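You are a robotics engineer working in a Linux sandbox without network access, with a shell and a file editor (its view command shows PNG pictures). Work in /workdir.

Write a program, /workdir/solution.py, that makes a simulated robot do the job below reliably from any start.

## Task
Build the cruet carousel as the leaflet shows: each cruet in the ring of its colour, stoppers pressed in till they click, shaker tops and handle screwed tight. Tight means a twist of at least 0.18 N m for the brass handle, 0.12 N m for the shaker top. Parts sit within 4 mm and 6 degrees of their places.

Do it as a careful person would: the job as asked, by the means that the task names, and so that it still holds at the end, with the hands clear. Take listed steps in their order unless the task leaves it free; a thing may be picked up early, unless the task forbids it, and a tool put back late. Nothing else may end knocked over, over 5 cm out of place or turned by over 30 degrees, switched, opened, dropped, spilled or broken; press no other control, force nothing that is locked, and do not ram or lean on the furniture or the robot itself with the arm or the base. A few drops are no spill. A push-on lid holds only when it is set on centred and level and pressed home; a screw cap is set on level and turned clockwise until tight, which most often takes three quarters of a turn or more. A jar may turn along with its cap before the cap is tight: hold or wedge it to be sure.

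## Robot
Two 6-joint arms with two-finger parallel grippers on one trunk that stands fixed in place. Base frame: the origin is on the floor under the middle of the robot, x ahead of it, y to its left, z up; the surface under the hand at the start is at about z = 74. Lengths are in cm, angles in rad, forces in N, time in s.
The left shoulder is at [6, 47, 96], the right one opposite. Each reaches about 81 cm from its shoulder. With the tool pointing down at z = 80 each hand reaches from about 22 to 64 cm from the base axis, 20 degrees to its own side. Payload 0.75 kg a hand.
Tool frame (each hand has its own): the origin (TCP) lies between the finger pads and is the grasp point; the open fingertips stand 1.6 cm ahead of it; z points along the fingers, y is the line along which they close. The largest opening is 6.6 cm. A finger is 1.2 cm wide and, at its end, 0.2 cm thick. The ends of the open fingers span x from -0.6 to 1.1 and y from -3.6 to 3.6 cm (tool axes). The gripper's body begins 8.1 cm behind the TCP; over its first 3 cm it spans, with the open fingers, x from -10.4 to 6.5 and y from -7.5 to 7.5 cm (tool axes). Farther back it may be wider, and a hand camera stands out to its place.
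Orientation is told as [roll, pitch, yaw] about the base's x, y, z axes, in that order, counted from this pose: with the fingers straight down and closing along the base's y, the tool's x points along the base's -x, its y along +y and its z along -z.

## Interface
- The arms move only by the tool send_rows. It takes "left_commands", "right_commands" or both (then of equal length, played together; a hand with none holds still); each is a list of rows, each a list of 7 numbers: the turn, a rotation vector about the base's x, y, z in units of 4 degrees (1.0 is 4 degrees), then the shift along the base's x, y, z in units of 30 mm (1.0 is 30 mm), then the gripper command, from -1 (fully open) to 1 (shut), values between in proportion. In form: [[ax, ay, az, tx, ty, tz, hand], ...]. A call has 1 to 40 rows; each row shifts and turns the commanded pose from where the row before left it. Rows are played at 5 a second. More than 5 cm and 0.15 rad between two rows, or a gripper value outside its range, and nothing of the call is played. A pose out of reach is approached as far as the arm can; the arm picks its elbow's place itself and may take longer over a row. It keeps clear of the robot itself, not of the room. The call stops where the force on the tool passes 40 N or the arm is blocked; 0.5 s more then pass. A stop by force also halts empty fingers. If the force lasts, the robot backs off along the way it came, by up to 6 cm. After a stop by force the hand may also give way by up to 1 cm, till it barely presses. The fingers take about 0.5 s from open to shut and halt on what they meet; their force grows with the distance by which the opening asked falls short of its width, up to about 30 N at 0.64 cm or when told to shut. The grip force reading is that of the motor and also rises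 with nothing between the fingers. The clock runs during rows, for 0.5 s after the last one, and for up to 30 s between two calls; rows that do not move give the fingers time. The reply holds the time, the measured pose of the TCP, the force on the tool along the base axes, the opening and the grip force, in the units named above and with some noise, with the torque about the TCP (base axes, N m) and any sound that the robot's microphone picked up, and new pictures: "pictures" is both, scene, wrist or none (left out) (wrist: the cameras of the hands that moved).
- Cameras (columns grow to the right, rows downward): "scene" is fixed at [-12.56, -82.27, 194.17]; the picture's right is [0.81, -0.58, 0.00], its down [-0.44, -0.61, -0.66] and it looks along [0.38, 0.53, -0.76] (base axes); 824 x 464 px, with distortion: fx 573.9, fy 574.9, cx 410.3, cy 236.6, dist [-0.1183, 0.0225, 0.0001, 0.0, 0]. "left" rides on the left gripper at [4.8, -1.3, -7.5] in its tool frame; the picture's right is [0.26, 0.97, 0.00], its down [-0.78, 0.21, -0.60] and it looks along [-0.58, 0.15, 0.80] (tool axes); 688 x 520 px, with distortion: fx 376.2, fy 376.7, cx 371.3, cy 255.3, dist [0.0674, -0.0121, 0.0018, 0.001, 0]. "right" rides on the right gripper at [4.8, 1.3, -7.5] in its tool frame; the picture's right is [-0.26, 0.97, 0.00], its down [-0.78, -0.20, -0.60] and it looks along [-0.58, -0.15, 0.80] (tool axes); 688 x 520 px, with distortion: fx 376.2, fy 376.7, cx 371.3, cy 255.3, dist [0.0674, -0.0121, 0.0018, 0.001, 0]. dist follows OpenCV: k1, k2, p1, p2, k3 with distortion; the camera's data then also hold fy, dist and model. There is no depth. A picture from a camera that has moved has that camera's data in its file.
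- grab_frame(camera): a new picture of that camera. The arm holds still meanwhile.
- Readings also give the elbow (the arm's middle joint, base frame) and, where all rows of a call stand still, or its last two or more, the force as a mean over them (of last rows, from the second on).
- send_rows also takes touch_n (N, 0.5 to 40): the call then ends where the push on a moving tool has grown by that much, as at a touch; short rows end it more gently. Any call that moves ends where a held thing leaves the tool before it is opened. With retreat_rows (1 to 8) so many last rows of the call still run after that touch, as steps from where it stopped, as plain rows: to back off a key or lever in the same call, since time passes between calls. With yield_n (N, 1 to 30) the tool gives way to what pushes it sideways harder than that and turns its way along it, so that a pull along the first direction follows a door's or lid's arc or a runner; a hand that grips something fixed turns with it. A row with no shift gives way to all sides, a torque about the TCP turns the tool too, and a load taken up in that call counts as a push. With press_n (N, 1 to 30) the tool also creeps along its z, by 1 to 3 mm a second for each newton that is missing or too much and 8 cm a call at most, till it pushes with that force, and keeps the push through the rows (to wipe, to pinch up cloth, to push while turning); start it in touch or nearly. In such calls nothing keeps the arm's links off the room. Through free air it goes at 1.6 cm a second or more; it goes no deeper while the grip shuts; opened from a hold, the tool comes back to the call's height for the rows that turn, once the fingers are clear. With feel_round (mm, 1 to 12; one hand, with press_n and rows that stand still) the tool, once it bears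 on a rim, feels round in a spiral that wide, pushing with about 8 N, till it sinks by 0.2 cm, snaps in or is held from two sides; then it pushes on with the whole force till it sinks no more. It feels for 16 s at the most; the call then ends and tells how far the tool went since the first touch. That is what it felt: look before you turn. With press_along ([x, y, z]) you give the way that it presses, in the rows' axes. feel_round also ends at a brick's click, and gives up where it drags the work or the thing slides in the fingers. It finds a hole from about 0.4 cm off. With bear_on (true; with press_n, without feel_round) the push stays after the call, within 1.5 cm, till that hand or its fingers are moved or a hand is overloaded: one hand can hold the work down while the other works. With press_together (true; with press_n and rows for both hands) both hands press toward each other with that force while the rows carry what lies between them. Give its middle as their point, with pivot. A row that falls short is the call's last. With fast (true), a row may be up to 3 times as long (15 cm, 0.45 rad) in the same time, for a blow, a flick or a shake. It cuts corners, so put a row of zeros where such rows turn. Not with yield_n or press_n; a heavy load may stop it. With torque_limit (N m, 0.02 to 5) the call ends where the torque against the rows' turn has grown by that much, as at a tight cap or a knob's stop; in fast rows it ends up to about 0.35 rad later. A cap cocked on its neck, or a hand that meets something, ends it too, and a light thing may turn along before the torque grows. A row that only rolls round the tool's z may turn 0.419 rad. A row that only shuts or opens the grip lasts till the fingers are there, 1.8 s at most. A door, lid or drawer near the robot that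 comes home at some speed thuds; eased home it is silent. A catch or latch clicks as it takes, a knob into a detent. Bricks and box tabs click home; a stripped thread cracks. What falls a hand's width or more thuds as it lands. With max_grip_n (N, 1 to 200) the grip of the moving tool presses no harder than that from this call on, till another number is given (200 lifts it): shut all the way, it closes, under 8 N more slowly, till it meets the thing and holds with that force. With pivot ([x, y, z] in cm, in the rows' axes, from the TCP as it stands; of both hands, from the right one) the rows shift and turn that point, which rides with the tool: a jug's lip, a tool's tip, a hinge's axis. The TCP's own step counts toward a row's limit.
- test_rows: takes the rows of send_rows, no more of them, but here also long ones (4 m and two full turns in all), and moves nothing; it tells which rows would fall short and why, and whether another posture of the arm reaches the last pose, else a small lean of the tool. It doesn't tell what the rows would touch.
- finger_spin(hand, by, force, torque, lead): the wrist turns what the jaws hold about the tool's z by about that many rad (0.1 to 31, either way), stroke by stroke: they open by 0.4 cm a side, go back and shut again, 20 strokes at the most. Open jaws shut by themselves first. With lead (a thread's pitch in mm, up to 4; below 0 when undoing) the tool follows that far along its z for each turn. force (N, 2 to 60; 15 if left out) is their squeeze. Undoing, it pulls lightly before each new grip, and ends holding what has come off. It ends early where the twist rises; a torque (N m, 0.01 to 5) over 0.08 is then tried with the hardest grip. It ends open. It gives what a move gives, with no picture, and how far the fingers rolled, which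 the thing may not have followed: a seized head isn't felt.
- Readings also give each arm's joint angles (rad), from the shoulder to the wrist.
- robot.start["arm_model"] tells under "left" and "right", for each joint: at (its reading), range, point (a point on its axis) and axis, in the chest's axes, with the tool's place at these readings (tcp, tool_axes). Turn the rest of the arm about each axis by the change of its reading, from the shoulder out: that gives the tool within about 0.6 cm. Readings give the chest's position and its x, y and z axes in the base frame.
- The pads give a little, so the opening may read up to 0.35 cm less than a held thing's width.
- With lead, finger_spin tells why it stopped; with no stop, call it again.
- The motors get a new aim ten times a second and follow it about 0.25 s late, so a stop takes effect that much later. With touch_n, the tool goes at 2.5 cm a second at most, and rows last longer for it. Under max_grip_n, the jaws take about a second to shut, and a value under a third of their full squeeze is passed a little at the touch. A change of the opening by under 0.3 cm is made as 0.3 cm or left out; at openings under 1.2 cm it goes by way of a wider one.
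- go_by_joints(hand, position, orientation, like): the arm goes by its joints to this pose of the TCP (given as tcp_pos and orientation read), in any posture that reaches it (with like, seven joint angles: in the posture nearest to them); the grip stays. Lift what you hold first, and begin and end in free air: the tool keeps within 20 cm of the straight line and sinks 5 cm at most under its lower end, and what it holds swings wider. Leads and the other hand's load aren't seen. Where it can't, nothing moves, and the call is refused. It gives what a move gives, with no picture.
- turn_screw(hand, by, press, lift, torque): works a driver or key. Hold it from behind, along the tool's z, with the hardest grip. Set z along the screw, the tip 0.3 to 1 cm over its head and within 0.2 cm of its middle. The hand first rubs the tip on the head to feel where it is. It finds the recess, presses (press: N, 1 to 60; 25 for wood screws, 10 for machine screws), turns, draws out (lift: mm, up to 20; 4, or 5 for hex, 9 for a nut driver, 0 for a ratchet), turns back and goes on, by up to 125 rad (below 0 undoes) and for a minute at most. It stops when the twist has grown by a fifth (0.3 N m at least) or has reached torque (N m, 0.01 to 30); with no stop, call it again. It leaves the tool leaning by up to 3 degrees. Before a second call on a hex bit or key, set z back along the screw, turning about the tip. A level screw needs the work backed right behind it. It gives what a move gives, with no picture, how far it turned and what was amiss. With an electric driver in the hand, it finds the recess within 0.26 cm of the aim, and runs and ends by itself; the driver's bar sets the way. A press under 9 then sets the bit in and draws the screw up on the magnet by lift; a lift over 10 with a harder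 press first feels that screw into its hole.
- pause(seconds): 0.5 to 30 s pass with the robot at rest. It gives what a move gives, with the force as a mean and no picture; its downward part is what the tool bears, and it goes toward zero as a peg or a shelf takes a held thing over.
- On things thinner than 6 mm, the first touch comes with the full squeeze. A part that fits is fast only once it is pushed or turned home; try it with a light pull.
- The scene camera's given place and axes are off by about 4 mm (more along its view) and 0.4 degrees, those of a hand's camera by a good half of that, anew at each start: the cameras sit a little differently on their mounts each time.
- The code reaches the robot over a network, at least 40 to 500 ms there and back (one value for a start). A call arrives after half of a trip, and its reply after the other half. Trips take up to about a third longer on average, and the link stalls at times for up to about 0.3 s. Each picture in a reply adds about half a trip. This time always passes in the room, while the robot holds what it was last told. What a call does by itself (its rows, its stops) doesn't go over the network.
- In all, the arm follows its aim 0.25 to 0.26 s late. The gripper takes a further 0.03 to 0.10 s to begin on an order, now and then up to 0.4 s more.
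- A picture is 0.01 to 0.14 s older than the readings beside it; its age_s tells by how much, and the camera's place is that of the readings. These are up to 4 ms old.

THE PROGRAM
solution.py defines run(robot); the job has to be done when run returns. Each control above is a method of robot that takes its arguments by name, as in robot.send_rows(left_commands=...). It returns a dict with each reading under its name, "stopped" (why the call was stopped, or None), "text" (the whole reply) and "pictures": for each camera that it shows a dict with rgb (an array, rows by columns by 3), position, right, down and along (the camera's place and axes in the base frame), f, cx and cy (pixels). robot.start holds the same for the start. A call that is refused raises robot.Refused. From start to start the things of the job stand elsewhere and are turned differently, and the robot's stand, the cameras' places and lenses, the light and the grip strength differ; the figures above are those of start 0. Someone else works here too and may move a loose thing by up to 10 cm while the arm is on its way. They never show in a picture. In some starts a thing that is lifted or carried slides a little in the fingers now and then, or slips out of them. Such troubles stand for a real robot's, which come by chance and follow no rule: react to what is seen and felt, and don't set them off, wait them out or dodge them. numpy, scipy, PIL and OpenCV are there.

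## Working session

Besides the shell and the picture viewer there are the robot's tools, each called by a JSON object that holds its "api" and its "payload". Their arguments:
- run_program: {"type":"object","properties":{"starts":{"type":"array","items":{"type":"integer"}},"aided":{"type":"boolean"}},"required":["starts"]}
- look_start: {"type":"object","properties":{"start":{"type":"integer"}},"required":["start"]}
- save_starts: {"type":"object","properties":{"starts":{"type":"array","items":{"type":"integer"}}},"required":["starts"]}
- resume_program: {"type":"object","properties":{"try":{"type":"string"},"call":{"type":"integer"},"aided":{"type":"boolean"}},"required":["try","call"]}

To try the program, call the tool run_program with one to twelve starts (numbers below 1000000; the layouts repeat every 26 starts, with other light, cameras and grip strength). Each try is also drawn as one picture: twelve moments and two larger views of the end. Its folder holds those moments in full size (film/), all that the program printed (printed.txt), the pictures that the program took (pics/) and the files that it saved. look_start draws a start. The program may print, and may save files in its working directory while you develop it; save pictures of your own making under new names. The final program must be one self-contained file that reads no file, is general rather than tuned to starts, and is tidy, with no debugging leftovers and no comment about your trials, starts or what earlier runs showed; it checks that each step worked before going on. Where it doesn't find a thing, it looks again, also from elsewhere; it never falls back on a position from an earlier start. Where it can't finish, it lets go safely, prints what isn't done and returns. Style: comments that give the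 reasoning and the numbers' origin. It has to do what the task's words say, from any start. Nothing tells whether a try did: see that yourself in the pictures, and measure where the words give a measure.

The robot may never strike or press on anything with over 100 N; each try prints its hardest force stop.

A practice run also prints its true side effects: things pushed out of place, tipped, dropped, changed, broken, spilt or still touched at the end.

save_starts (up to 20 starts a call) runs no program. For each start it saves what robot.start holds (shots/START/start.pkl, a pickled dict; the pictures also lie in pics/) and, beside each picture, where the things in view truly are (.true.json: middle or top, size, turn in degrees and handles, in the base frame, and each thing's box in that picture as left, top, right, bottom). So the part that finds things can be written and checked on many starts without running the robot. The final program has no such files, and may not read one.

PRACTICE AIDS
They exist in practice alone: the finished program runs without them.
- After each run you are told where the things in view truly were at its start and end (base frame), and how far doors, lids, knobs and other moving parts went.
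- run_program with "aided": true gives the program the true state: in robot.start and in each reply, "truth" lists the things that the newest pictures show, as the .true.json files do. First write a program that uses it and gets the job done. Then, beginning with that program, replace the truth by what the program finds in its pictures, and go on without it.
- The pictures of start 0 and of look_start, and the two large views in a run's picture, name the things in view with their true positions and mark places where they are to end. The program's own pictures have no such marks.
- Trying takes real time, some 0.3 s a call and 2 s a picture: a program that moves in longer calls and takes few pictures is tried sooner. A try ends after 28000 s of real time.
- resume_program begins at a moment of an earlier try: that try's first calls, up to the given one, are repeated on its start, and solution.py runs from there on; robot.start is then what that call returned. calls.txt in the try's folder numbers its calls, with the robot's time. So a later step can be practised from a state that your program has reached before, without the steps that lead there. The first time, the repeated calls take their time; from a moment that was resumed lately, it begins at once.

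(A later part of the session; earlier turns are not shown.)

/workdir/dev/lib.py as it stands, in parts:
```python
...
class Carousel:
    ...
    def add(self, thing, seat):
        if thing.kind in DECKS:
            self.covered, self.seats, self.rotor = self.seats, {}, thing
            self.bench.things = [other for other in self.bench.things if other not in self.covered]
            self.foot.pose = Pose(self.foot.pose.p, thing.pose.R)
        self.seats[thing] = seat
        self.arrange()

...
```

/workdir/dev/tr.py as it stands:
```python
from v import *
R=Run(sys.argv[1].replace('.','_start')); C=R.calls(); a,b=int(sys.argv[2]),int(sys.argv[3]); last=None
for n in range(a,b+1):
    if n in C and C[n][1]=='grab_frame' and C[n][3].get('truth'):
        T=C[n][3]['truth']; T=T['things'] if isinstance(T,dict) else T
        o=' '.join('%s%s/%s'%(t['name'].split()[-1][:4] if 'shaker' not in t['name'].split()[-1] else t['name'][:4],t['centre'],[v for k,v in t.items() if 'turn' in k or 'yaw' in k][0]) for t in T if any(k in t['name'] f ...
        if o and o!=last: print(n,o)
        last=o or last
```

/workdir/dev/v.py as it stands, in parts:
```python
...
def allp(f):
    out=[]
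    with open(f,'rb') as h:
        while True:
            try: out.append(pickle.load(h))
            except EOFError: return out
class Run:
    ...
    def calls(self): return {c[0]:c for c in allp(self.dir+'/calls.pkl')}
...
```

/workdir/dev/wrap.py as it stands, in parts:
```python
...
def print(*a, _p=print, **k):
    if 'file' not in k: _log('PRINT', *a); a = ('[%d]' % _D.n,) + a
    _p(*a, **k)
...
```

```bash
cd /workdir/dev; W=150 ./lg 032.60 596 640 | grep -v " fit " | head -40; echo ......; W=150 ./lg 032.66 280 325 | head -50
```

```text
 596 1091.2 >mount chilli[ 54.19 -20.38 74.5 ] seat[33.79 -5.62 78.64] plan(2.36 r 0.00)
 596 1091.2 >pick chilli[ 54.19 -20.38 74.5 ] plan(2.36 r 0.00)
 601 1107.5 .push R miss [0.1 1.3 1.3] F [-3. -1.5 2.9] z 82.30
 602 1109.6 .push R miss [-0.1 0.5 1.6] F [1.2 0.4 2.4] z 78.80
 603 1111.1 .push R miss [-0.9 -1.7 -2. ] F [-9.7 -4.8 0.7] z 78.30
 604 1112.2 .shut w 3.89 grip 32.4
 605 1113.3 >insert R seat[33.79 -5.62 78.64] .
 606 1117.1 .watch L[28.78 13.42 92.86]/0.55
 607 1119.3 !! stopped in row 5 (right hand): the held thing left the tool; the commanded pose is now the measured one
 608 1120.3 PRINT Looking again, since the chilli slipped out of the hand.
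 608 1120.3 == STEP 20 check cpu 85 MB 302 min 30.7
 610 1122.5 >miss chilli[ 54.41 -20.43 87.21]
 620 1137.4 .measure chilli False off [ 4.9 -7.4 -1.5] tilt 21.1
 620 1137.4 .measure handle True off [0.7 0.3 0.2] tilt 0.1
 620 1137.4 .measure pepper True off [ 1.5 0.8 -1.1] tilt 0.2
 620 1137.4 .measure salt True off [0.5 0.1 1.1] tilt 0.1
 620 1137.4 .measure soy True off [0.5 0.2 0. ] tilt 0.3
 620 1137.4 .measure chilli False off [-6.6 8.8 -0.8] tilt 17.3
 620 1137.4 == STEP 21 mount a vinegar cpu 89 MB 302 min 31.2
 628 1152.5 >spot v chilli 1
 628 1152.5 <spot [chilli[ 54.44 -20.61 74.5 ]] 
 628 1152.5 >mount chilli[ 54.44 -20.61 74.5 ] seat[33.75 -5.6 78.58] plan(2.35 r 0.00)
 628 1152.5 >pick chilli[ 54.44 -20.61 74.5 ] plan(2.35 r 0.00)
 631 1157.4 .push R miss [-0.3 0.6 -0. ] F [2. 1.1 2.3] z 82.30
 632 1159.4 .push R miss [-1.3 0.4 1.8] F [0.8 1.4 2.7] z 78.80
 633 1160.9 .push R miss [-1.6 0.2 -2.6] F [-8.6 -4.7 2.1] z 78.30
 634 1162.0 .shut w 3.89 grip 33.1
 635 1163.1 >insert R seat[33.75 -5.6 78.58] .
 636 1166.9 .watch L[28.44 13.5 92.46]/0.54
 638 1172.8 .approach R miss [-0.1 -1.3 -2.2] F [-0.8 -2.8 0.6] z 83.92
 640 1172.8 .look True hold [ 0.23 -0.01 3.57] tilt 0.5 w 3.89
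......
 283 579.6 fit foot 0.44 plat 0.60 [-0.1 -0. 0.3]
 283 579.6 fit plat 0.52 [ 0.1 -0.2 -0. ]
 283 579.6 .measure platter True off [ 0.1 -0.2 -0.2] tilt 0.2
 283 579.6 == STEP 12 mount a collar cpu 74 MB 300 min 13.9
 283 579.6 >mount collar[52.3 32.35 74.5 ] seat[42.62 -3.27 80.88] plan(1.85 l 0.30)
 283 579.6 >pick collar[52.3 32.35 74.5 ] plan(1.85 l 0.30)
 285 584.3 fit coll 0.69 [-0.1 0.2 0. ]
 287 591.6 .push L miss [-1.4 -0.5 4.5] F [ 1.5 -0.1 2.1] z 78.44
 288 593.1 .push L miss [-2.4 1.7 -2.7] F [-5.9 1.1 2.1] z 76.94
 289 594.3 .push L miss [0.6 1.1 0.5] F [-5.5 1.9 2.4] z 76.44
 290 595.4 .shut w 0.00 grip 25.9
 290 595.4 >miss collar[52.29 32.36 74.5 ]
 290 595.4 PRINT Looking again, since the fingers missed the collar.
 290 595.4 == STEP 13 check cpu 74 MB 300 min 14.2
 301 611.1 fit foot 0.52 plat 0.61 [0.1 0.2 0.7]
 301 611.1 .read_rings ['soy', 'vinegar', 'chilli', 'salt', 'pepper']
 301 611.1 fit coll 0.13 [-0.3 -0. -0.7]
 301 611.1 fit coll 0.26 [0.1 0.1 0.4]
 301 611.1 fit coll 0.21 [0.1 0.2 0.3]
 301 611.1 fit coll 0.18 [0.4 0.1 0.2]
 301 611.1 fit coll 0.24 [ 0.4 -0.2 0.4]
 301 611.1 fit coll 0.21 [ 0. -0.1 0.1]
 301 611.1 fit coll 0.25 [ 0.5 0.1 -0. ]
 301 611.1 fit coll 0.21 [-0. 0.3 0.1]
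 301 611.1 fit coll 0.23 [0.2 0.1 0. ]
 301 611.1 fit coll 0.22 [0.3 0.2 0.4]
 301 611.1 fit coll 0.21 [0.1 0.2 0.1]
 301 611.1 fit coll 0.29 [-0. 0. 0.2]
 301 611.1 fit coll 0.24 [ 0.3 -0. 0.2]
 301 611.1 fit coll 0.26 [0.1 0.4 0.5]
 301 611.1 fit coll 0.26 [-0.1 -0.2 0.4]
 301 611.1 fit coll 0.22 [0.1 0.3 0.2]
 301 611.1 fit coll 0.24 [ 0.3 0.3 -0. ]
 301 611.1 fit coll 0.19 [ 0.4 0. -0.3]
 301 611.1 fit coll 0.22 [ 0.2 0.2 -0.3]
 301 611.1 fit coll 0.28 [ 0.1 -0.1 0. ]
 301 611.1 fit coll 0.20 [ 0.1 -0.3 -0.2]
 301 611.1 .measure collar False off [-3. -1.5 0.4] tilt 18.2
 301 611.1 fit coll 0.15 [-0.5 -0.1 -0.7]
 301 611.1 fit coll 0.22 [ 0. 0.1 -0.3]
 301 611.1 fit coll 0.22 [-0. 0.4 0.3]
 301 611.1 fit coll 0.23 [ 0.2 0.3 -0.1]
 301 611.1 fit coll 0.25 [0. 0.2 0.1]
 301 611.1 fit coll 0.26 [-0.1 0.2 -0.3]
 301 611.1 fit coll 0.25 [0.1 0.4 0. ]
 301 611.1 fit coll 0.21 [0.3 0.1 0.2]
 301 611.1 fit coll 0.26 [0.2 0.3 0.2]
 301 611.1 fit coll 0.21 [0.3 0.1 0.2]
 301 611.1 fit coll 0.28 [ 0.4 -0. 0. ]
 301 611.1 fit coll 0.25 [ 0.3 0.4 -0.1]
```

```bash
cd /workdir/dev; python tr.py 032.66 280 325 collar | head; W=150 ./lg 032.66 301 325 | grep -v " fit " | head -20; grep -c "" ../runs/032_*/log.txt; for r in ../runs/032_*; do echo $r $(awk '/>insert/{k=0} /\.look /{k++} /\.measure/{if(k>2) printf "%s:%d(%s) ",$4,k,$1; k=0}' $r/log.txt) "| False looks:" $(grep -c "look False" $r/log.txt) "| stops:" $(grep "!! stopped" $r/log.txt | cut -c1-70| sed 's/.*hand)://' | sort | uniq -c); done
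```

```text
282 coll[52.7, 31.8, 74.9]/113.0
297 coll[61.4, 32.0, 74.9]/114.0
321 coll[43.1, -3.9, 84.6]/70.0
 301 611.1 .read_rings ['soy', 'vinegar', 'chilli', 'salt', 'pepper']
 301 611.1 .measure collar False off [-3. -1.5 0.4] tilt 18.2
 301 611.1 .measure collar False off [-2.2 2.2 -0.9] tilt 25.4
 301 611.1 == STEP 14 mount a collar cpu 79 MB 300 min 14.6
 309 629.2 >spot v collar 1
 309 629.2 <spot [collar[60.97 32.6 74.5 ]] 
 309 629.2 >mount collar[60.97 32.6 74.5 ] seat[42.55 -3.41 80.88] plan(1.88 l 0.30)
 309 629.2 >pick collar[60.97 32.6 74.5 ] plan(1.88 l 0.30)
 313 637.8 .push L miss [-0.5 -0.4 0.5] F [ 0.5 -0.6 2. ] z 78.44
 314 639.0 .push L miss [-1.8 1. -0.5] F [-5.4 0.3 2.3] z 76.94
 315 640.2 .push L miss [ 0.8 -0.3 0.4] F [-3.1 0.6 2.9] z 76.44
 316 641.3 .shut w 2.65 grip 33.2
 317 642.5 >insert L seat[42.55 -3.41 80.88] .
 318 647.1 .watch R[ 35.97 -16.3 94.27]/0.55
 320 652.7 .approach L miss [ 4.3 0.2 -0.3] F [0.7 0. 2. ] z 86.13
 322 652.7 .look True hold [0.56 0.02 1.83] tilt 0.5 w 2.65
 323 655.7 .approach L miss [-1.5 0.3 1.4] F [ 1.8 -0.2 2.4] z 85.40
 324 657.7 .approach L miss [-1.4 -2.3 0.4] F [ 1.5 -1.5 1.9] z 85.40
 325 659.6 .approach L miss [-0.6 1.1 1.4] F [ 1.1 -1. 2. ] z 85.40
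../runs/032_start55/log.txt:1066
../runs/032_start57/log.txt:1450
../runs/032_start59/log.txt:976
../runs/032_start60/log.txt:1180
../runs/032_start61/log.txt:1356
../runs/032_start62/log.txt:995
../runs/032_start63/log.txt:1019
../runs/032_start64/log.txt:1025
../runs/032_start66/log.txt:1156
../runs/032_start71/log.txt:1188
../runs/032_start55 top:7(800) | False looks: 0 | stops: 1 the torque grew by the
../runs/032_start57 | False looks: 0 | stops: 1 the held thing left t 2 the held thing left th
../runs/032_start59 | False looks: 0 | stops:
../runs/032_start60 | False looks: 0 | stops: 1 the held thing left th
../runs/032_start61 | False looks: 0 | stops:
../runs/032_start62 | False looks: 0 | stops:
../runs/032_start63 | False looks: 0 | stops:
../runs/032_start64 | False looks: 0 | stops:
../runs/032_start66 | False looks: 0 | stops:
../runs/032_start71 | False looks: 0 | stops:
```

```bash
cd /workdir/dev; W=150 ./lg 032.55 745 832 | grep -v " fit " | head -100
```

```text
 746 1346.1 .push R miss [0.1 0.4 0.6] F [1.4 0.7 3.1] z 78.90
 747 1347.5 .push R miss [-0.4 -2.2 -0.9] F [0.6 0.1 1.8] z 76.90
 748 1348.5 .push R miss [-1.8 0.8 -0.8] F [-5. -2.2 4.8] z 76.40
 749 1349.6 .shut w 3.29 grip 33.4
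 750 1350.6 >insert R seat[38.31 -1.37 83.32] .
 751 1358.7 .watch L[38.29 17.96 98.8 ]/0.51
 753 1364.2 .approach R miss [3.2 0.8 1.4] F [2.1 1. 2. ] z 87.49
 755 1364.2 .look True hold [0.32 0.06 1.68] tilt 1.3 w 3.29
 756 1367.5 .approach R miss [-0.1 -1.2 0.3] F [0.2 2.4 3.2] z 86.67
 757 1369.3 .approach R miss [-0.5 -0.1 0.5] F [0.7 0.1 2.5] z 86.67
 758 1370.3 .push R miss [3. 1.1 6.8] F [ 5.3 7.3 11.9] z 85.82
 759 1372.5 .approach R miss [-0.3 0.4 -2.7] F [-3.9 -5.3 -0.3] z 87.32
 761 1372.5 .look True hold [0.24 0.05 1.71] tilt 2.1 w 3.29
 762 1375.8 .approach R miss [-0.2 -0.2 2.9] F [1.4 0.6 1.5] z 86.73
 763 1377.2 .push R miss [1.5 1.7 7.2] F [ 0.2 -1.2 8.2] z 85.88
 764 1379.4 .approach R miss [ 0.8 -0.3 -2.8] F [-2.6 -4.7 -0.1] z 87.38
 766 1379.4 .look True hold [0.26 0.09 1.73] tilt 0.4 w 3.29
 767 1382.6 .approach R miss [-1.2 -0.9 1.4] F [0.1 1.5 1.8] z 86.66
 768 1384.5 .approach R miss [ 1.6 -0.5 1.2] F [1. 1.9 2.3] z 86.66
 769 1386.4 .approach R miss [1.3 0.4 1.9] F [1.1 1.5 2.7] z 86.66
 770 1388.2 .approach R miss [-0.5 -0.1 0.4] F [1.3 0.4 3.1] z 86.66
 771 1389.2 .push R miss [-0.3 1.5 7. ] F [-3.3 -4.9 6.6] z 85.81
 772 1391.4 .approach R miss [ 0.5 -0.3 2.4] F [0.4 1.1 2.4] z 87.31
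 774 1391.4 .look True hold [0.23 0.07 1.7 ] tilt 0.5 w 3.29
 775 1394.7 .approach R miss [-0.7 0.8 -0.7] F [1.5 0.5 3.8] z 86.67
 776 1396.5 .approach R miss [ 0.3 0.2 -1. ] F [1.2 1.6 3.1] z 86.67
 777 1397.6 .push R miss [2.4 2.8 6. ] F [4.6 5. 9.9] z 85.82
 778 1399.8 .approach R miss [ 0.2 1.2 -1.2] F [-0.2 -1. 2.6] z 87.32
 780 1399.8 .look True hold [0.27 0.05 1.68] tilt 0.6 w 3.29
 781 1403.2 .approach R miss [-0.4 -0.7 2.8] F [0.9 0.4 2. ] z 86.70
 782 1404.6 .push R miss [2. 2.7 5.9] F [ 4. 6.4 12.9] z 85.85
 783 1406.8 .approach R miss [ 0.5 -1.5 -2. ] F [0.8 1.2 2.3] z 87.35
 785 1406.8 .look True hold [0.23 0.07 1.69] tilt 1.6 w 3.29
 786 1410.1 .approach R miss [0.2 0.8 0.5] F [0.8 1.2 2.7] z 86.66
 787 1411.3 .push R miss [0.2 2.5 5.8] F [ 6.2 8.7 12.3] z 85.81
 788 1413.5 .approach R miss [-1.2 -0.9 -2.5] F [-5.1 -6.7 -1. ] z 87.31
 790 1413.5 .look True hold [0.25 0.06 1.73] tilt 0.8 w 3.29
 791 1416.8 .approach R miss [0.7 1.5 2.7] F [1.7 0.9 1.7] z 86.71
 792 1418.6 .approach R miss [ 0.4 -1.3 -0.1] F [-0.6 -1.3 1.6] z 86.71
 793 1420.6 .approach R miss [0.6 0.6 0.3] F [0.9 2.1 1.8] z 86.71
 794 1421.6 .push R miss [-1.5 1.2 -0.1] F [1.2 1.8 2.2] z 85.86
 795 1422.6 .push R miss [-1.4 0.1 2.3] F [-3.8 -4.9 6.1] z 85.28
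 795 1422.6 <insert None cpu 8
 800 1426.3 .measure top True off [-0.5 -0.5 5.2] tilt 2.3
 800 1426.3 <mount None cpu 9
 800 1426.3 == STEP 28 fasten the top cpu 113 MB 300 min 42.3
 800 1426.3 >screw top[38.06 -1.5 83.75]
 800 1426.3 >present top[38.06 -1.5 83.75]
 800 1426.3 >spin 0.00 0.22
 800 1426.3 >screw_stroke top[38.06 -1.5 83.75]
 800 1426.3 <screw_stroke stroke(3.16 r top -5.20 [38.02 -1.52 86.1 ]/0.00) 
 800 1426.3 >hover_over R top[38.06 -1.5 83.75] [75] 4.32
 802 1439.0 .watch L[18.44 1.51 97.88]/0.54
 805 1445.3 .measure top True off [0.7 0.4 6.4] tilt 2.7
 805 1445.3 <hover_over [0.15 0.08 0.08] 
 806 1447.3 .push R miss [-0.6 1.5 -4.2] F [ 8.8 11.9 -1.4] z 86.68
 807 1448.3 .shut w 3.25 grip 33.3
 809 1459.1 .bear R miss [ 0.8 0.3 -0.9] F [ 3.3 3.8 12.2] n 38 f 7 w 3.25 tw 0.040
 809 1459.1 .turn turned 5.18 surplus 0.00 loose True
 812 1462.4 >screw_stroke top[38.21 -1.42 83.83]/3deg
 812 1462.4 <screw_stroke stroke(3.15 r top -5.20 [38.16 -1.44 86.18]/0.00) 
 812 1462.4 >hover_over R top[38.21 -1.42 83.83]/3deg [75] 4.32
 812 1462.4 .watch L[18.38 1.59 97.58]/0.54
 816 1472.5 .measure top True off [-0.3 0.1 3.6] tilt 2.7
 816 1472.5 <hover_over [ 0.03 -0.2 -0.3 ] 
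 817 1474.7 .push R miss [ 0.1 -0.3 -0.3] F [ 8.8 11.9 -1. ] z 86.38
 818 1475.7 .push R miss [-0.2 0.3 1.6] F [ 4.6 7. -1.2] z 85.88
 819 1476.5 .push R miss [-0.2 -2. 0.1] F [-3. -4.2 0.2] z 85.88
 820 1478.1 .shut w 3.29 grip 33.0
 821 1487.9 .bear R miss [-3.1 0.5 0.4] F [-5.3 -5.5 5.4] n 24 f 7 w 3.29 tw 0.064
 821 1487.9 .turn turned 8.40 surplus 0.00 loose True
 824 1491.4 >hold_shaker top[38.25 -1.62 83.53]/3deg
 824 1491.4 >present top[38.25 -1.62 83.53]/3deg
 824 1491.4 >spin 0.00 0.22
 826 1501.2 >bend_over R [ 52. -38. 99.]/1.43
 827 1504.3 .bend_over R miss [-0.6 1.8 -2.6] F [0.7 0.4 3.7] q [ 0.18 0.09 2.39 0.02 -0.76 0.03]
 829 1510.0 .push R miss [0.6 0. 1.3] F [-2. -2.2 4. ] z 82.20
 830 1511.5 .push R miss [-2.9 2.5 0.4] F [-2.9 -2.9 4.4] z 81.70
 831 1513.0 .shut w 3.81 grip 32.8
 832 1513.0 HOLD R miss [-1.4 1.8 0.5] F [-2.8 -2.5 3.5] q [ 0.88 0.8 2. -0.13 -1.1 0.09]
```

```bash
cd /workdir/dev; python v.py 4 032.55:755,774,790; W=170 ./lg 032.55 753 791 | grep " fit " | cut -c1-200
```

```text
 755 1364.2 fit foot 0.00 plat 0.51 coll 0.37 hand 0.53 pepp 0.23 salt 0.33 chil 0.19 vine 0.42 soy 0.35 lid 0.50 stop 0.37 stop 0.44 [-0.3 -0.2 0.2]
 755 1364.2 fit top 0.60 foot 0.00 plat 0.51 coll 0.39 hand 0.53 pepp 0.23 salt 0.32 chil 0.19 vine 0.47 soy 0.36 lid 0.52 stop 0.40 stop 0.45 [-0.8 -0.2 0.8] [-0.1 
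 761 1372.5 fit foot 0.00 plat 0.49 coll 0.46 hand 0.51 pepp 0.26 salt 0.30 chil 0.29 vine 0.49 soy 0.33 lid 0.52 stop 0.39 stop 0.50 [ 0. -0.6 0.4]
 761 1372.5 fit top 0.63 foot 0.00 plat 0.51 coll 0.48 hand 0.51 pepp 0.29 salt 0.32 chil 0.27 vine 0.49 soy 0.34 lid 0.54 stop 0.40 stop 0.48 [0.1 0.1 0.4] [ 0. -0.
 766 1379.4 fit foot 0.00 plat 0.44 coll 0.40 hand 0.48 pepp 0.22 salt 0.22 chil 0.24 vine 0.46 soy 0.37 lid 0.31 stop 0.40 stop 0.56 [-0.2 -0.3 -0.2]
 766 1379.4 fit top 0.59 foot 0.00 plat 0.51 coll 0.38 hand 0.49 pepp 0.30 salt 0.24 chil 0.25 vine 0.41 soy 0.36 lid 0.41 stop 0.37 stop 0.55 [-0.4 0. 0.5] [-0.2 
 774 1391.4 fit foot 0.00 plat 0.49 coll 0.31 hand 0.47 pepp 0.21 salt 0.29 chil 0.17 vine 0.47 soy 0.33 lid 0.43 stop 0.41 stop 0.54 [-0.3 -0.2 0.3]
 774 1391.4 fit top 0.64 foot 0.00 plat 0.51 coll 0.29 hand 0.46 pepp 0.30 salt 0.29 chil 0.18 vine 0.45 soy 0.34 lid 0.48 stop 0.39 stop 0.52 [-0.1 -0.4 0.3] [-0.1 
 780 1399.8 fit foot 0.00 plat 0.50 coll 0.49 hand 0.53 pepp 0.22 salt 0.34 chil 0.21 vine 0.47 soy 0.30 lid 0.53 stop 0.42 stop 0.50 [-0.2 -0.6 0.6]
 780 1399.8 fit top 0.65 foot 0.00 plat 0.53 coll 0.46 hand 0.53 pepp 0.32 salt 0.33 chil 0.25 vine 0.46 soy 0.29 lid 0.55 stop 0.42 stop 0.50 [-0.1 -0.5 0.2] [-0.1 
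 785 1406.8 fit foot 0.00 plat 0.51 coll 0.42 hand 0.53 pepp 0.23 salt 0.32 chil 0.22 vine 0.53 soy 0.36 lid 0.49 stop 0.43 stop 0.55 [ 0.2 -0.2 0.3]
 785 1406.8 fit top 0.61 foot 0.00 plat 0.53 coll 0.45 hand 0.53 pepp 0.30 salt 0.35 chil 0.24 vine 0.46 soy 0.35 lid 0.52 stop 0.41 stop 0.48 [ 0.1 0.4 -0.1] [-0. 
 790 1413.5 fit foot 0.00 plat 0.49 coll 0.45 hand 0.53 pepp 0.41 salt 0.33 chil 0.23 vine 0.47 soy 0.32 lid 0.54 stop 0.48 stop 0.51 [-0.2 -0.7 0.2]
 790 1413.5 fit top 0.66 foot 0.00 plat 0.54 coll 0.45 hand 0.52 pepp 0.47 salt 0.33 chil 0.25 vine 0.47 soy 0.31 lid 0.53 stop 0.47 stop 0.49 [-0. -0.2 0.3] [-0.2 
```

View /workdir/v/a.png

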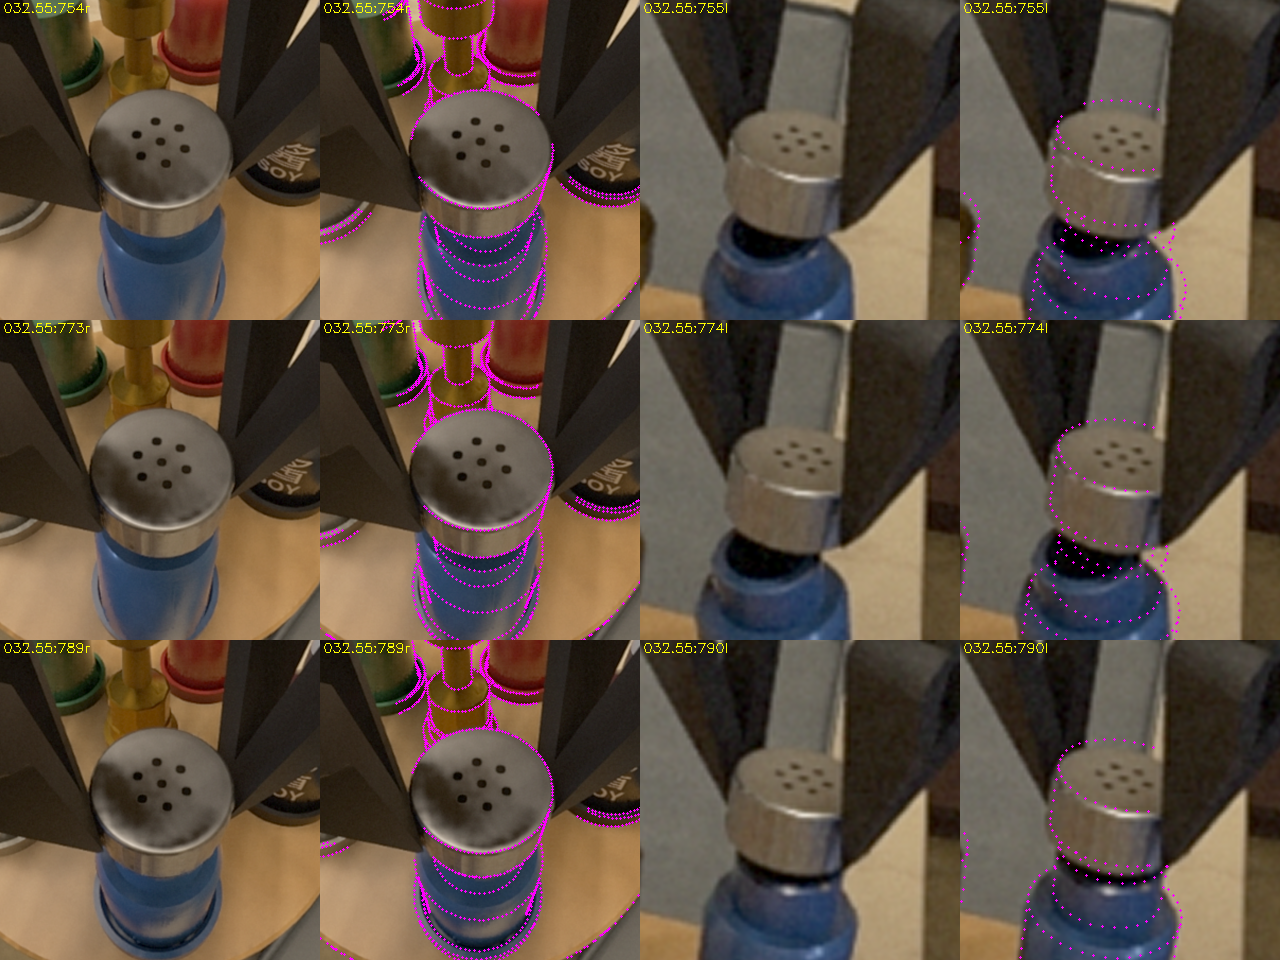

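```bash
cd /workdir/dev; W=150 ./lg 032.55 715 746 | grep -v " fit " | head -60; python tr.py 032.55 440 800 pepper | awk '{print}' | tail -30
```

```text
 719 1296.2 .measure stopper True off [-0.5 -1.4 1.2] tilt 0.3
 719 1296.2 == STEP 26 fasten the stopper cpu 100 MB 300 min 37.9
 719 1296.2 >press stopper[37.25 -0.72 85.4 ]
 719 1296.2 >hover_over R stopper[37.25 -0.72 85.4 ] [[37.43 -0.42 89.58]/0.00] 4.00
 719 1296.2 .watch L[ 37.1 19.15 100.56]/0.57
 722 1298.4 .measure stopper True off [-0.6 -1.6 1.1] tilt 0.3
 722 1298.4 <hover_over [ 0.01 -0.18 0.04] 
 723 1300.7 .shut w 0.00 grip 23.1
 724 1302.5 .approach R miss [-0.3 -2.7 1.7] F [0.8 0. 2.6] z 90.02
 725 1304.3 .approach R miss [-0.3 -0.2 0.8] F [1.8 0.4 2.4] z 90.02
 726 1305.9 .bear R miss [-1.3 -0.5 -1.3] F [ 2.7 5.6 17.1] n 1 f 10 w 0.00 tw 0.013
 727 1307.5 .bear R miss [-1.2 -2. -1.4] F [ 0.3 1.9 20.5] n 1 f 15 w 0.00 tw 0.017
 728 1309.3 !! heard: snap
 728 1309.3 .bear R miss [-0.9 -2.5 -2.3] F [ 4.3 6.3 26.5] n 1 f 20 w 0.00 tw 0.070
 730 1311.5 == STEP 27 mount a top cpu 101 MB 300 min 38.4
 730 1311.5 >spin 1.51 0.50
 730 1311.5 >spin_stroke 1.51
 730 1311.5 <spin_stroke stroke(1.51 l salt 1.51 [44.48 10.39 82.18]/0.00) 
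 730 1311.5 >hover_over L salt[44.17 10.21 78.58] [23] 5.60
 731 1317.2 .watch R[37.15 -8.03 96.27]/0.56
 734 1322.8 <hover_over [-0.14 0.37 -0.01] 
 735 1326.2 .push L miss [-2. -0.8 0.4] F [ 1.4 -1. 2.6] z 82.77
 736 1327.3 .push L miss [0.8 1.4 0.5] F [-1.3 -0.2 2.3] z 82.27
 737 1328.8 .shut w 3.83 grip 32.9
 738 1334.8 .bear L miss [-0.4 3.3 0.4] F [-5.6 5.2 9.2] n 23 f 6 w 3.83 tw -0.030
 743 1339.0 >mount top[ 42.04 -26.55 74.5 ] seat[38.31 -1.37 83.32] plan(2.16 r 0.00)
 743 1339.0 >pick top[ 42.04 -26.55 74.5 ] plan(2.16 r 0.00)
 746 1346.1 .push R miss [0.1 0.4 0.6] F [1.4 0.7 3.1] z 78.90
457 pepp[44.1, -9.4, 77.5]/-124.0
474 pepp[41.0, -2.2, 83.3]/-139.0
482 pepp[40.6, -2.6, 81.6]/-138.0
517 pepp[49.2, 4.2, 81.6]/-33.0
539 pepp[49.1, 4.2, 81.6]/-33.0
576 pepp[35.8, 6.6, 81.6]/128.0
597 pepp[36.0, 6.8, 81.6]/127.0
610 pepp[48.9, 7.2, 81.6]/0.0
630 pepp[49.0, 7.1, 81.6]/-1.0
655 pepp[48.9, 7.2, 81.6]/0.0
671 pepp[49.1, 6.8, 81.6]/-4.0
696 pepp[37.3, 7.2, 82.0]/128.0
718 pepp[37.3, 7.2, 82.0]/127.0
733 pepp[37.2, 7.0, 81.9]/129.0
742 pepp[38.9, -1.6, 81.9]/-149.0
760 pepp[39.0, -1.6, 81.9]/-148.0
765 pepp[38.8, -1.4, 81.9]/-150.0
779 pepp[38.9, -1.6, 81.9]/-149.0
784 pepp[38.9, -1.5, 81.9]/-149.0
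789 pepp[38.7, -1.6, 81.6]/-150.0
799 pepp[38.5, -1.5, 81.6]/-152.0
```

```bash
cd /workdir/dev; W=190 ./lg 032.55 668 700 | head -50; cat tr.py; cat > z3.py <<'EOF'
from v import *
# cruets that stand high (leaning) in their rings, by the truth
for d in sorted(glob.glob('/workdir/runs/%s*'%sys.argv[1])):
    if not os.path.exists(d+'/calls.pkl'): continue
    out=[]; H={'soy':82.4,'vin':82.4,'chi':81.0,'sal':81.6,'pep':81.6}; seated=set(); state={}
    for c in allp(d+'/calls.pkl'):
        for t in c[3].get('truth') or []:
            k=t['name'][:3]
            if k in H and 'lid' not in t['name']:
                z=t['middle'][2]-H[k]
                if abs(z)<.06: 
                    seated.add(k)
                    if state.get(k): out.append('ok@%d'%c[0]); state[k]=0
                elif k in seated and z>.06 and not state.get(k): out.append('%s+%.1f@%d'%(k,z,c[0])); state[k]=1
    print(d[-11:],' '.join(out))
EOF
python z3.py 032_; python z3.py 029_;  python z3.py 028_
```

```text
 668 1198.1 == STEP 24 mount a stopper cpu 94 MB 300 min 35.0
 668 1198.1 >set_up stopper[ 36.24 -11.82 75.1 ]/90deg
 668 1198.1 >pick stopper[ 36.24 -11.82 75.1 ]/90deg plan(2.04 r 0.79)
 671 1205.6 fit stop 0.47 [-0.2 -0.1 0. ]
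 673 1214.2 .push R miss [-0.2 -1.8 -0.1] F [-0.5 0. 1.5] z 79.50
 674 1216.0 .push R miss [-0.2 -1.5 -0.8] F [-3.1 -5.1 3. ] z 76.50
 675 1217.0 .push R miss [1.2 2. 1.3] F [-1.5 -1.9 4.1] z 76.00
 676 1218.0 .shut w 2.04 grip 32.9
 677 1219.0 >put_down R [ 44.15 -18.57 74.5 ]/3.14 .
 679 1225.4 fit stop 0.70 [0.3 1. 1.8]
 679 1225.4 .look True hold [-0.68 0.08 2.13] tilt 2.2 w 2.04
 680 1227.2 .approach R miss [-1.5 1.5 0.7] F [-6.7 -3. 2. ] z 77.13
 681 1228.6 .push R miss [0.2 2.6 2. ] F [-3.2 -1.8 4.8] z 76.33
 684 1232.4 == STEP 25 mount a stopper cpu 95 MB 300 min 35.7
 684 1232.4 >spin 2.28 0.50
 684 1232.4 >spin_stroke 2.28
 684 1232.4 <spin_stroke stroke(2.28 l pepper 2.28 [47.94 7.52 82.18]/0.00) 
 684 1232.4 >hover_over L pepper[48.28 7.43 78.58] [34] 5.60
 685 1238.6 .watch R[ 46.78 -12.16 94.92]/0.54
 688 1245.1 fit foot 0.09 plat 0.51 coll 0.41 hand 0.50 pepp 0.27 salt 0.47 chil 0.31 vine 0.51 soy 0.34 lid 0.44 stop 0.46 [0.2 0.3 0.4]
 688 1245.1 <hover_over [ 0.27 -0.41 0.04] 
 689 1248.4 .push L miss [1.9 0.5 0.5] F [-2.7 2.7 2.4] z 82.82
 690 1249.4 .push L miss [-1.9 0.6 -6.6] F [ 5.8 -5.5 1.2] z 82.32
 691 1250.9 .shut w 3.83 grip 32.1
 692 1259.2 .bear L miss [ 1.2 7.8 -0.9] F [-4. 6.8 4.8] n 34 f 6 w 3.83 tw -0.058
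 697 1263.4 fit foot 0.04 plat 0.51 coll 0.45 hand 0.53 pepp 0.22 salt 0.32 chil 0.22 vine 0.35 soy 0.21 lid 0.52 stop 0.34 [-0.5 0.1 0.9]
 697 1263.4 >mount stopper[ 44.34 -18.32 74.5 ] seat[37.37 -0.51 85.39] plan(2.25 r 0.00)
 697 1263.4 >pick stopper[ 44.34 -18.32 74.5 ] plan(2.25 r 0.00)
 699 1267.7 fit stop 0.71 [0.4 0.2 0. ]
 700 1270.5 .push R miss [-2.1 -1.3 -0.8] F [0.2 0.6 3.6] z 80.20
from v import *
R=Run(sys.argv[1].replace('.','_start')); C=R.calls(); a,b=int(sys.argv[2]),int(sys.argv[3]); last=None
for n in range(a,b+1):
    if n in C and C[n][1]=='grab_frame' and C[n][3].get('truth'):
        T=C[n][3]['truth']; T=T['things'] if isinstance(T,dict) else T
        o=' '.join('%s%s/%s'%(t['name'].split()[-1][:4] if 'shaker' not in t['name'].split()[-1] else t['name'][:4],t['centre'],[v for k,v in t.items() if 'turn' in k or 'yaw' in k][0]) for t in T if any(k in t['name'] for k in sys.argv[4:]) and t['centre'][2]>float(os.environ.get('Z',0)))
        if o and o!=last: print(n,o)
        last=o or lastTraceback (most recent call last):
  File "/workdir/dev/z3.py", line 10, in <module>
    z=t['middle'][2]-H[k]
      ~^^^^^^^^^^
KeyError: 'middle'
Traceback (most recent call last):
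  File "/workdir/dev/z3.py", line 10, in <module>
    z=t['middle'][2]-H[k]
      ~^^^^^^^^^^
KeyError: 'middle'
Traceback (most recent call last):
  File "/workdir/dev/z3.py", line 10, in <module>
    z=t['middle'][2]-H[k]
      ~^^^^^^^^^^
KeyError: 'middle'
```

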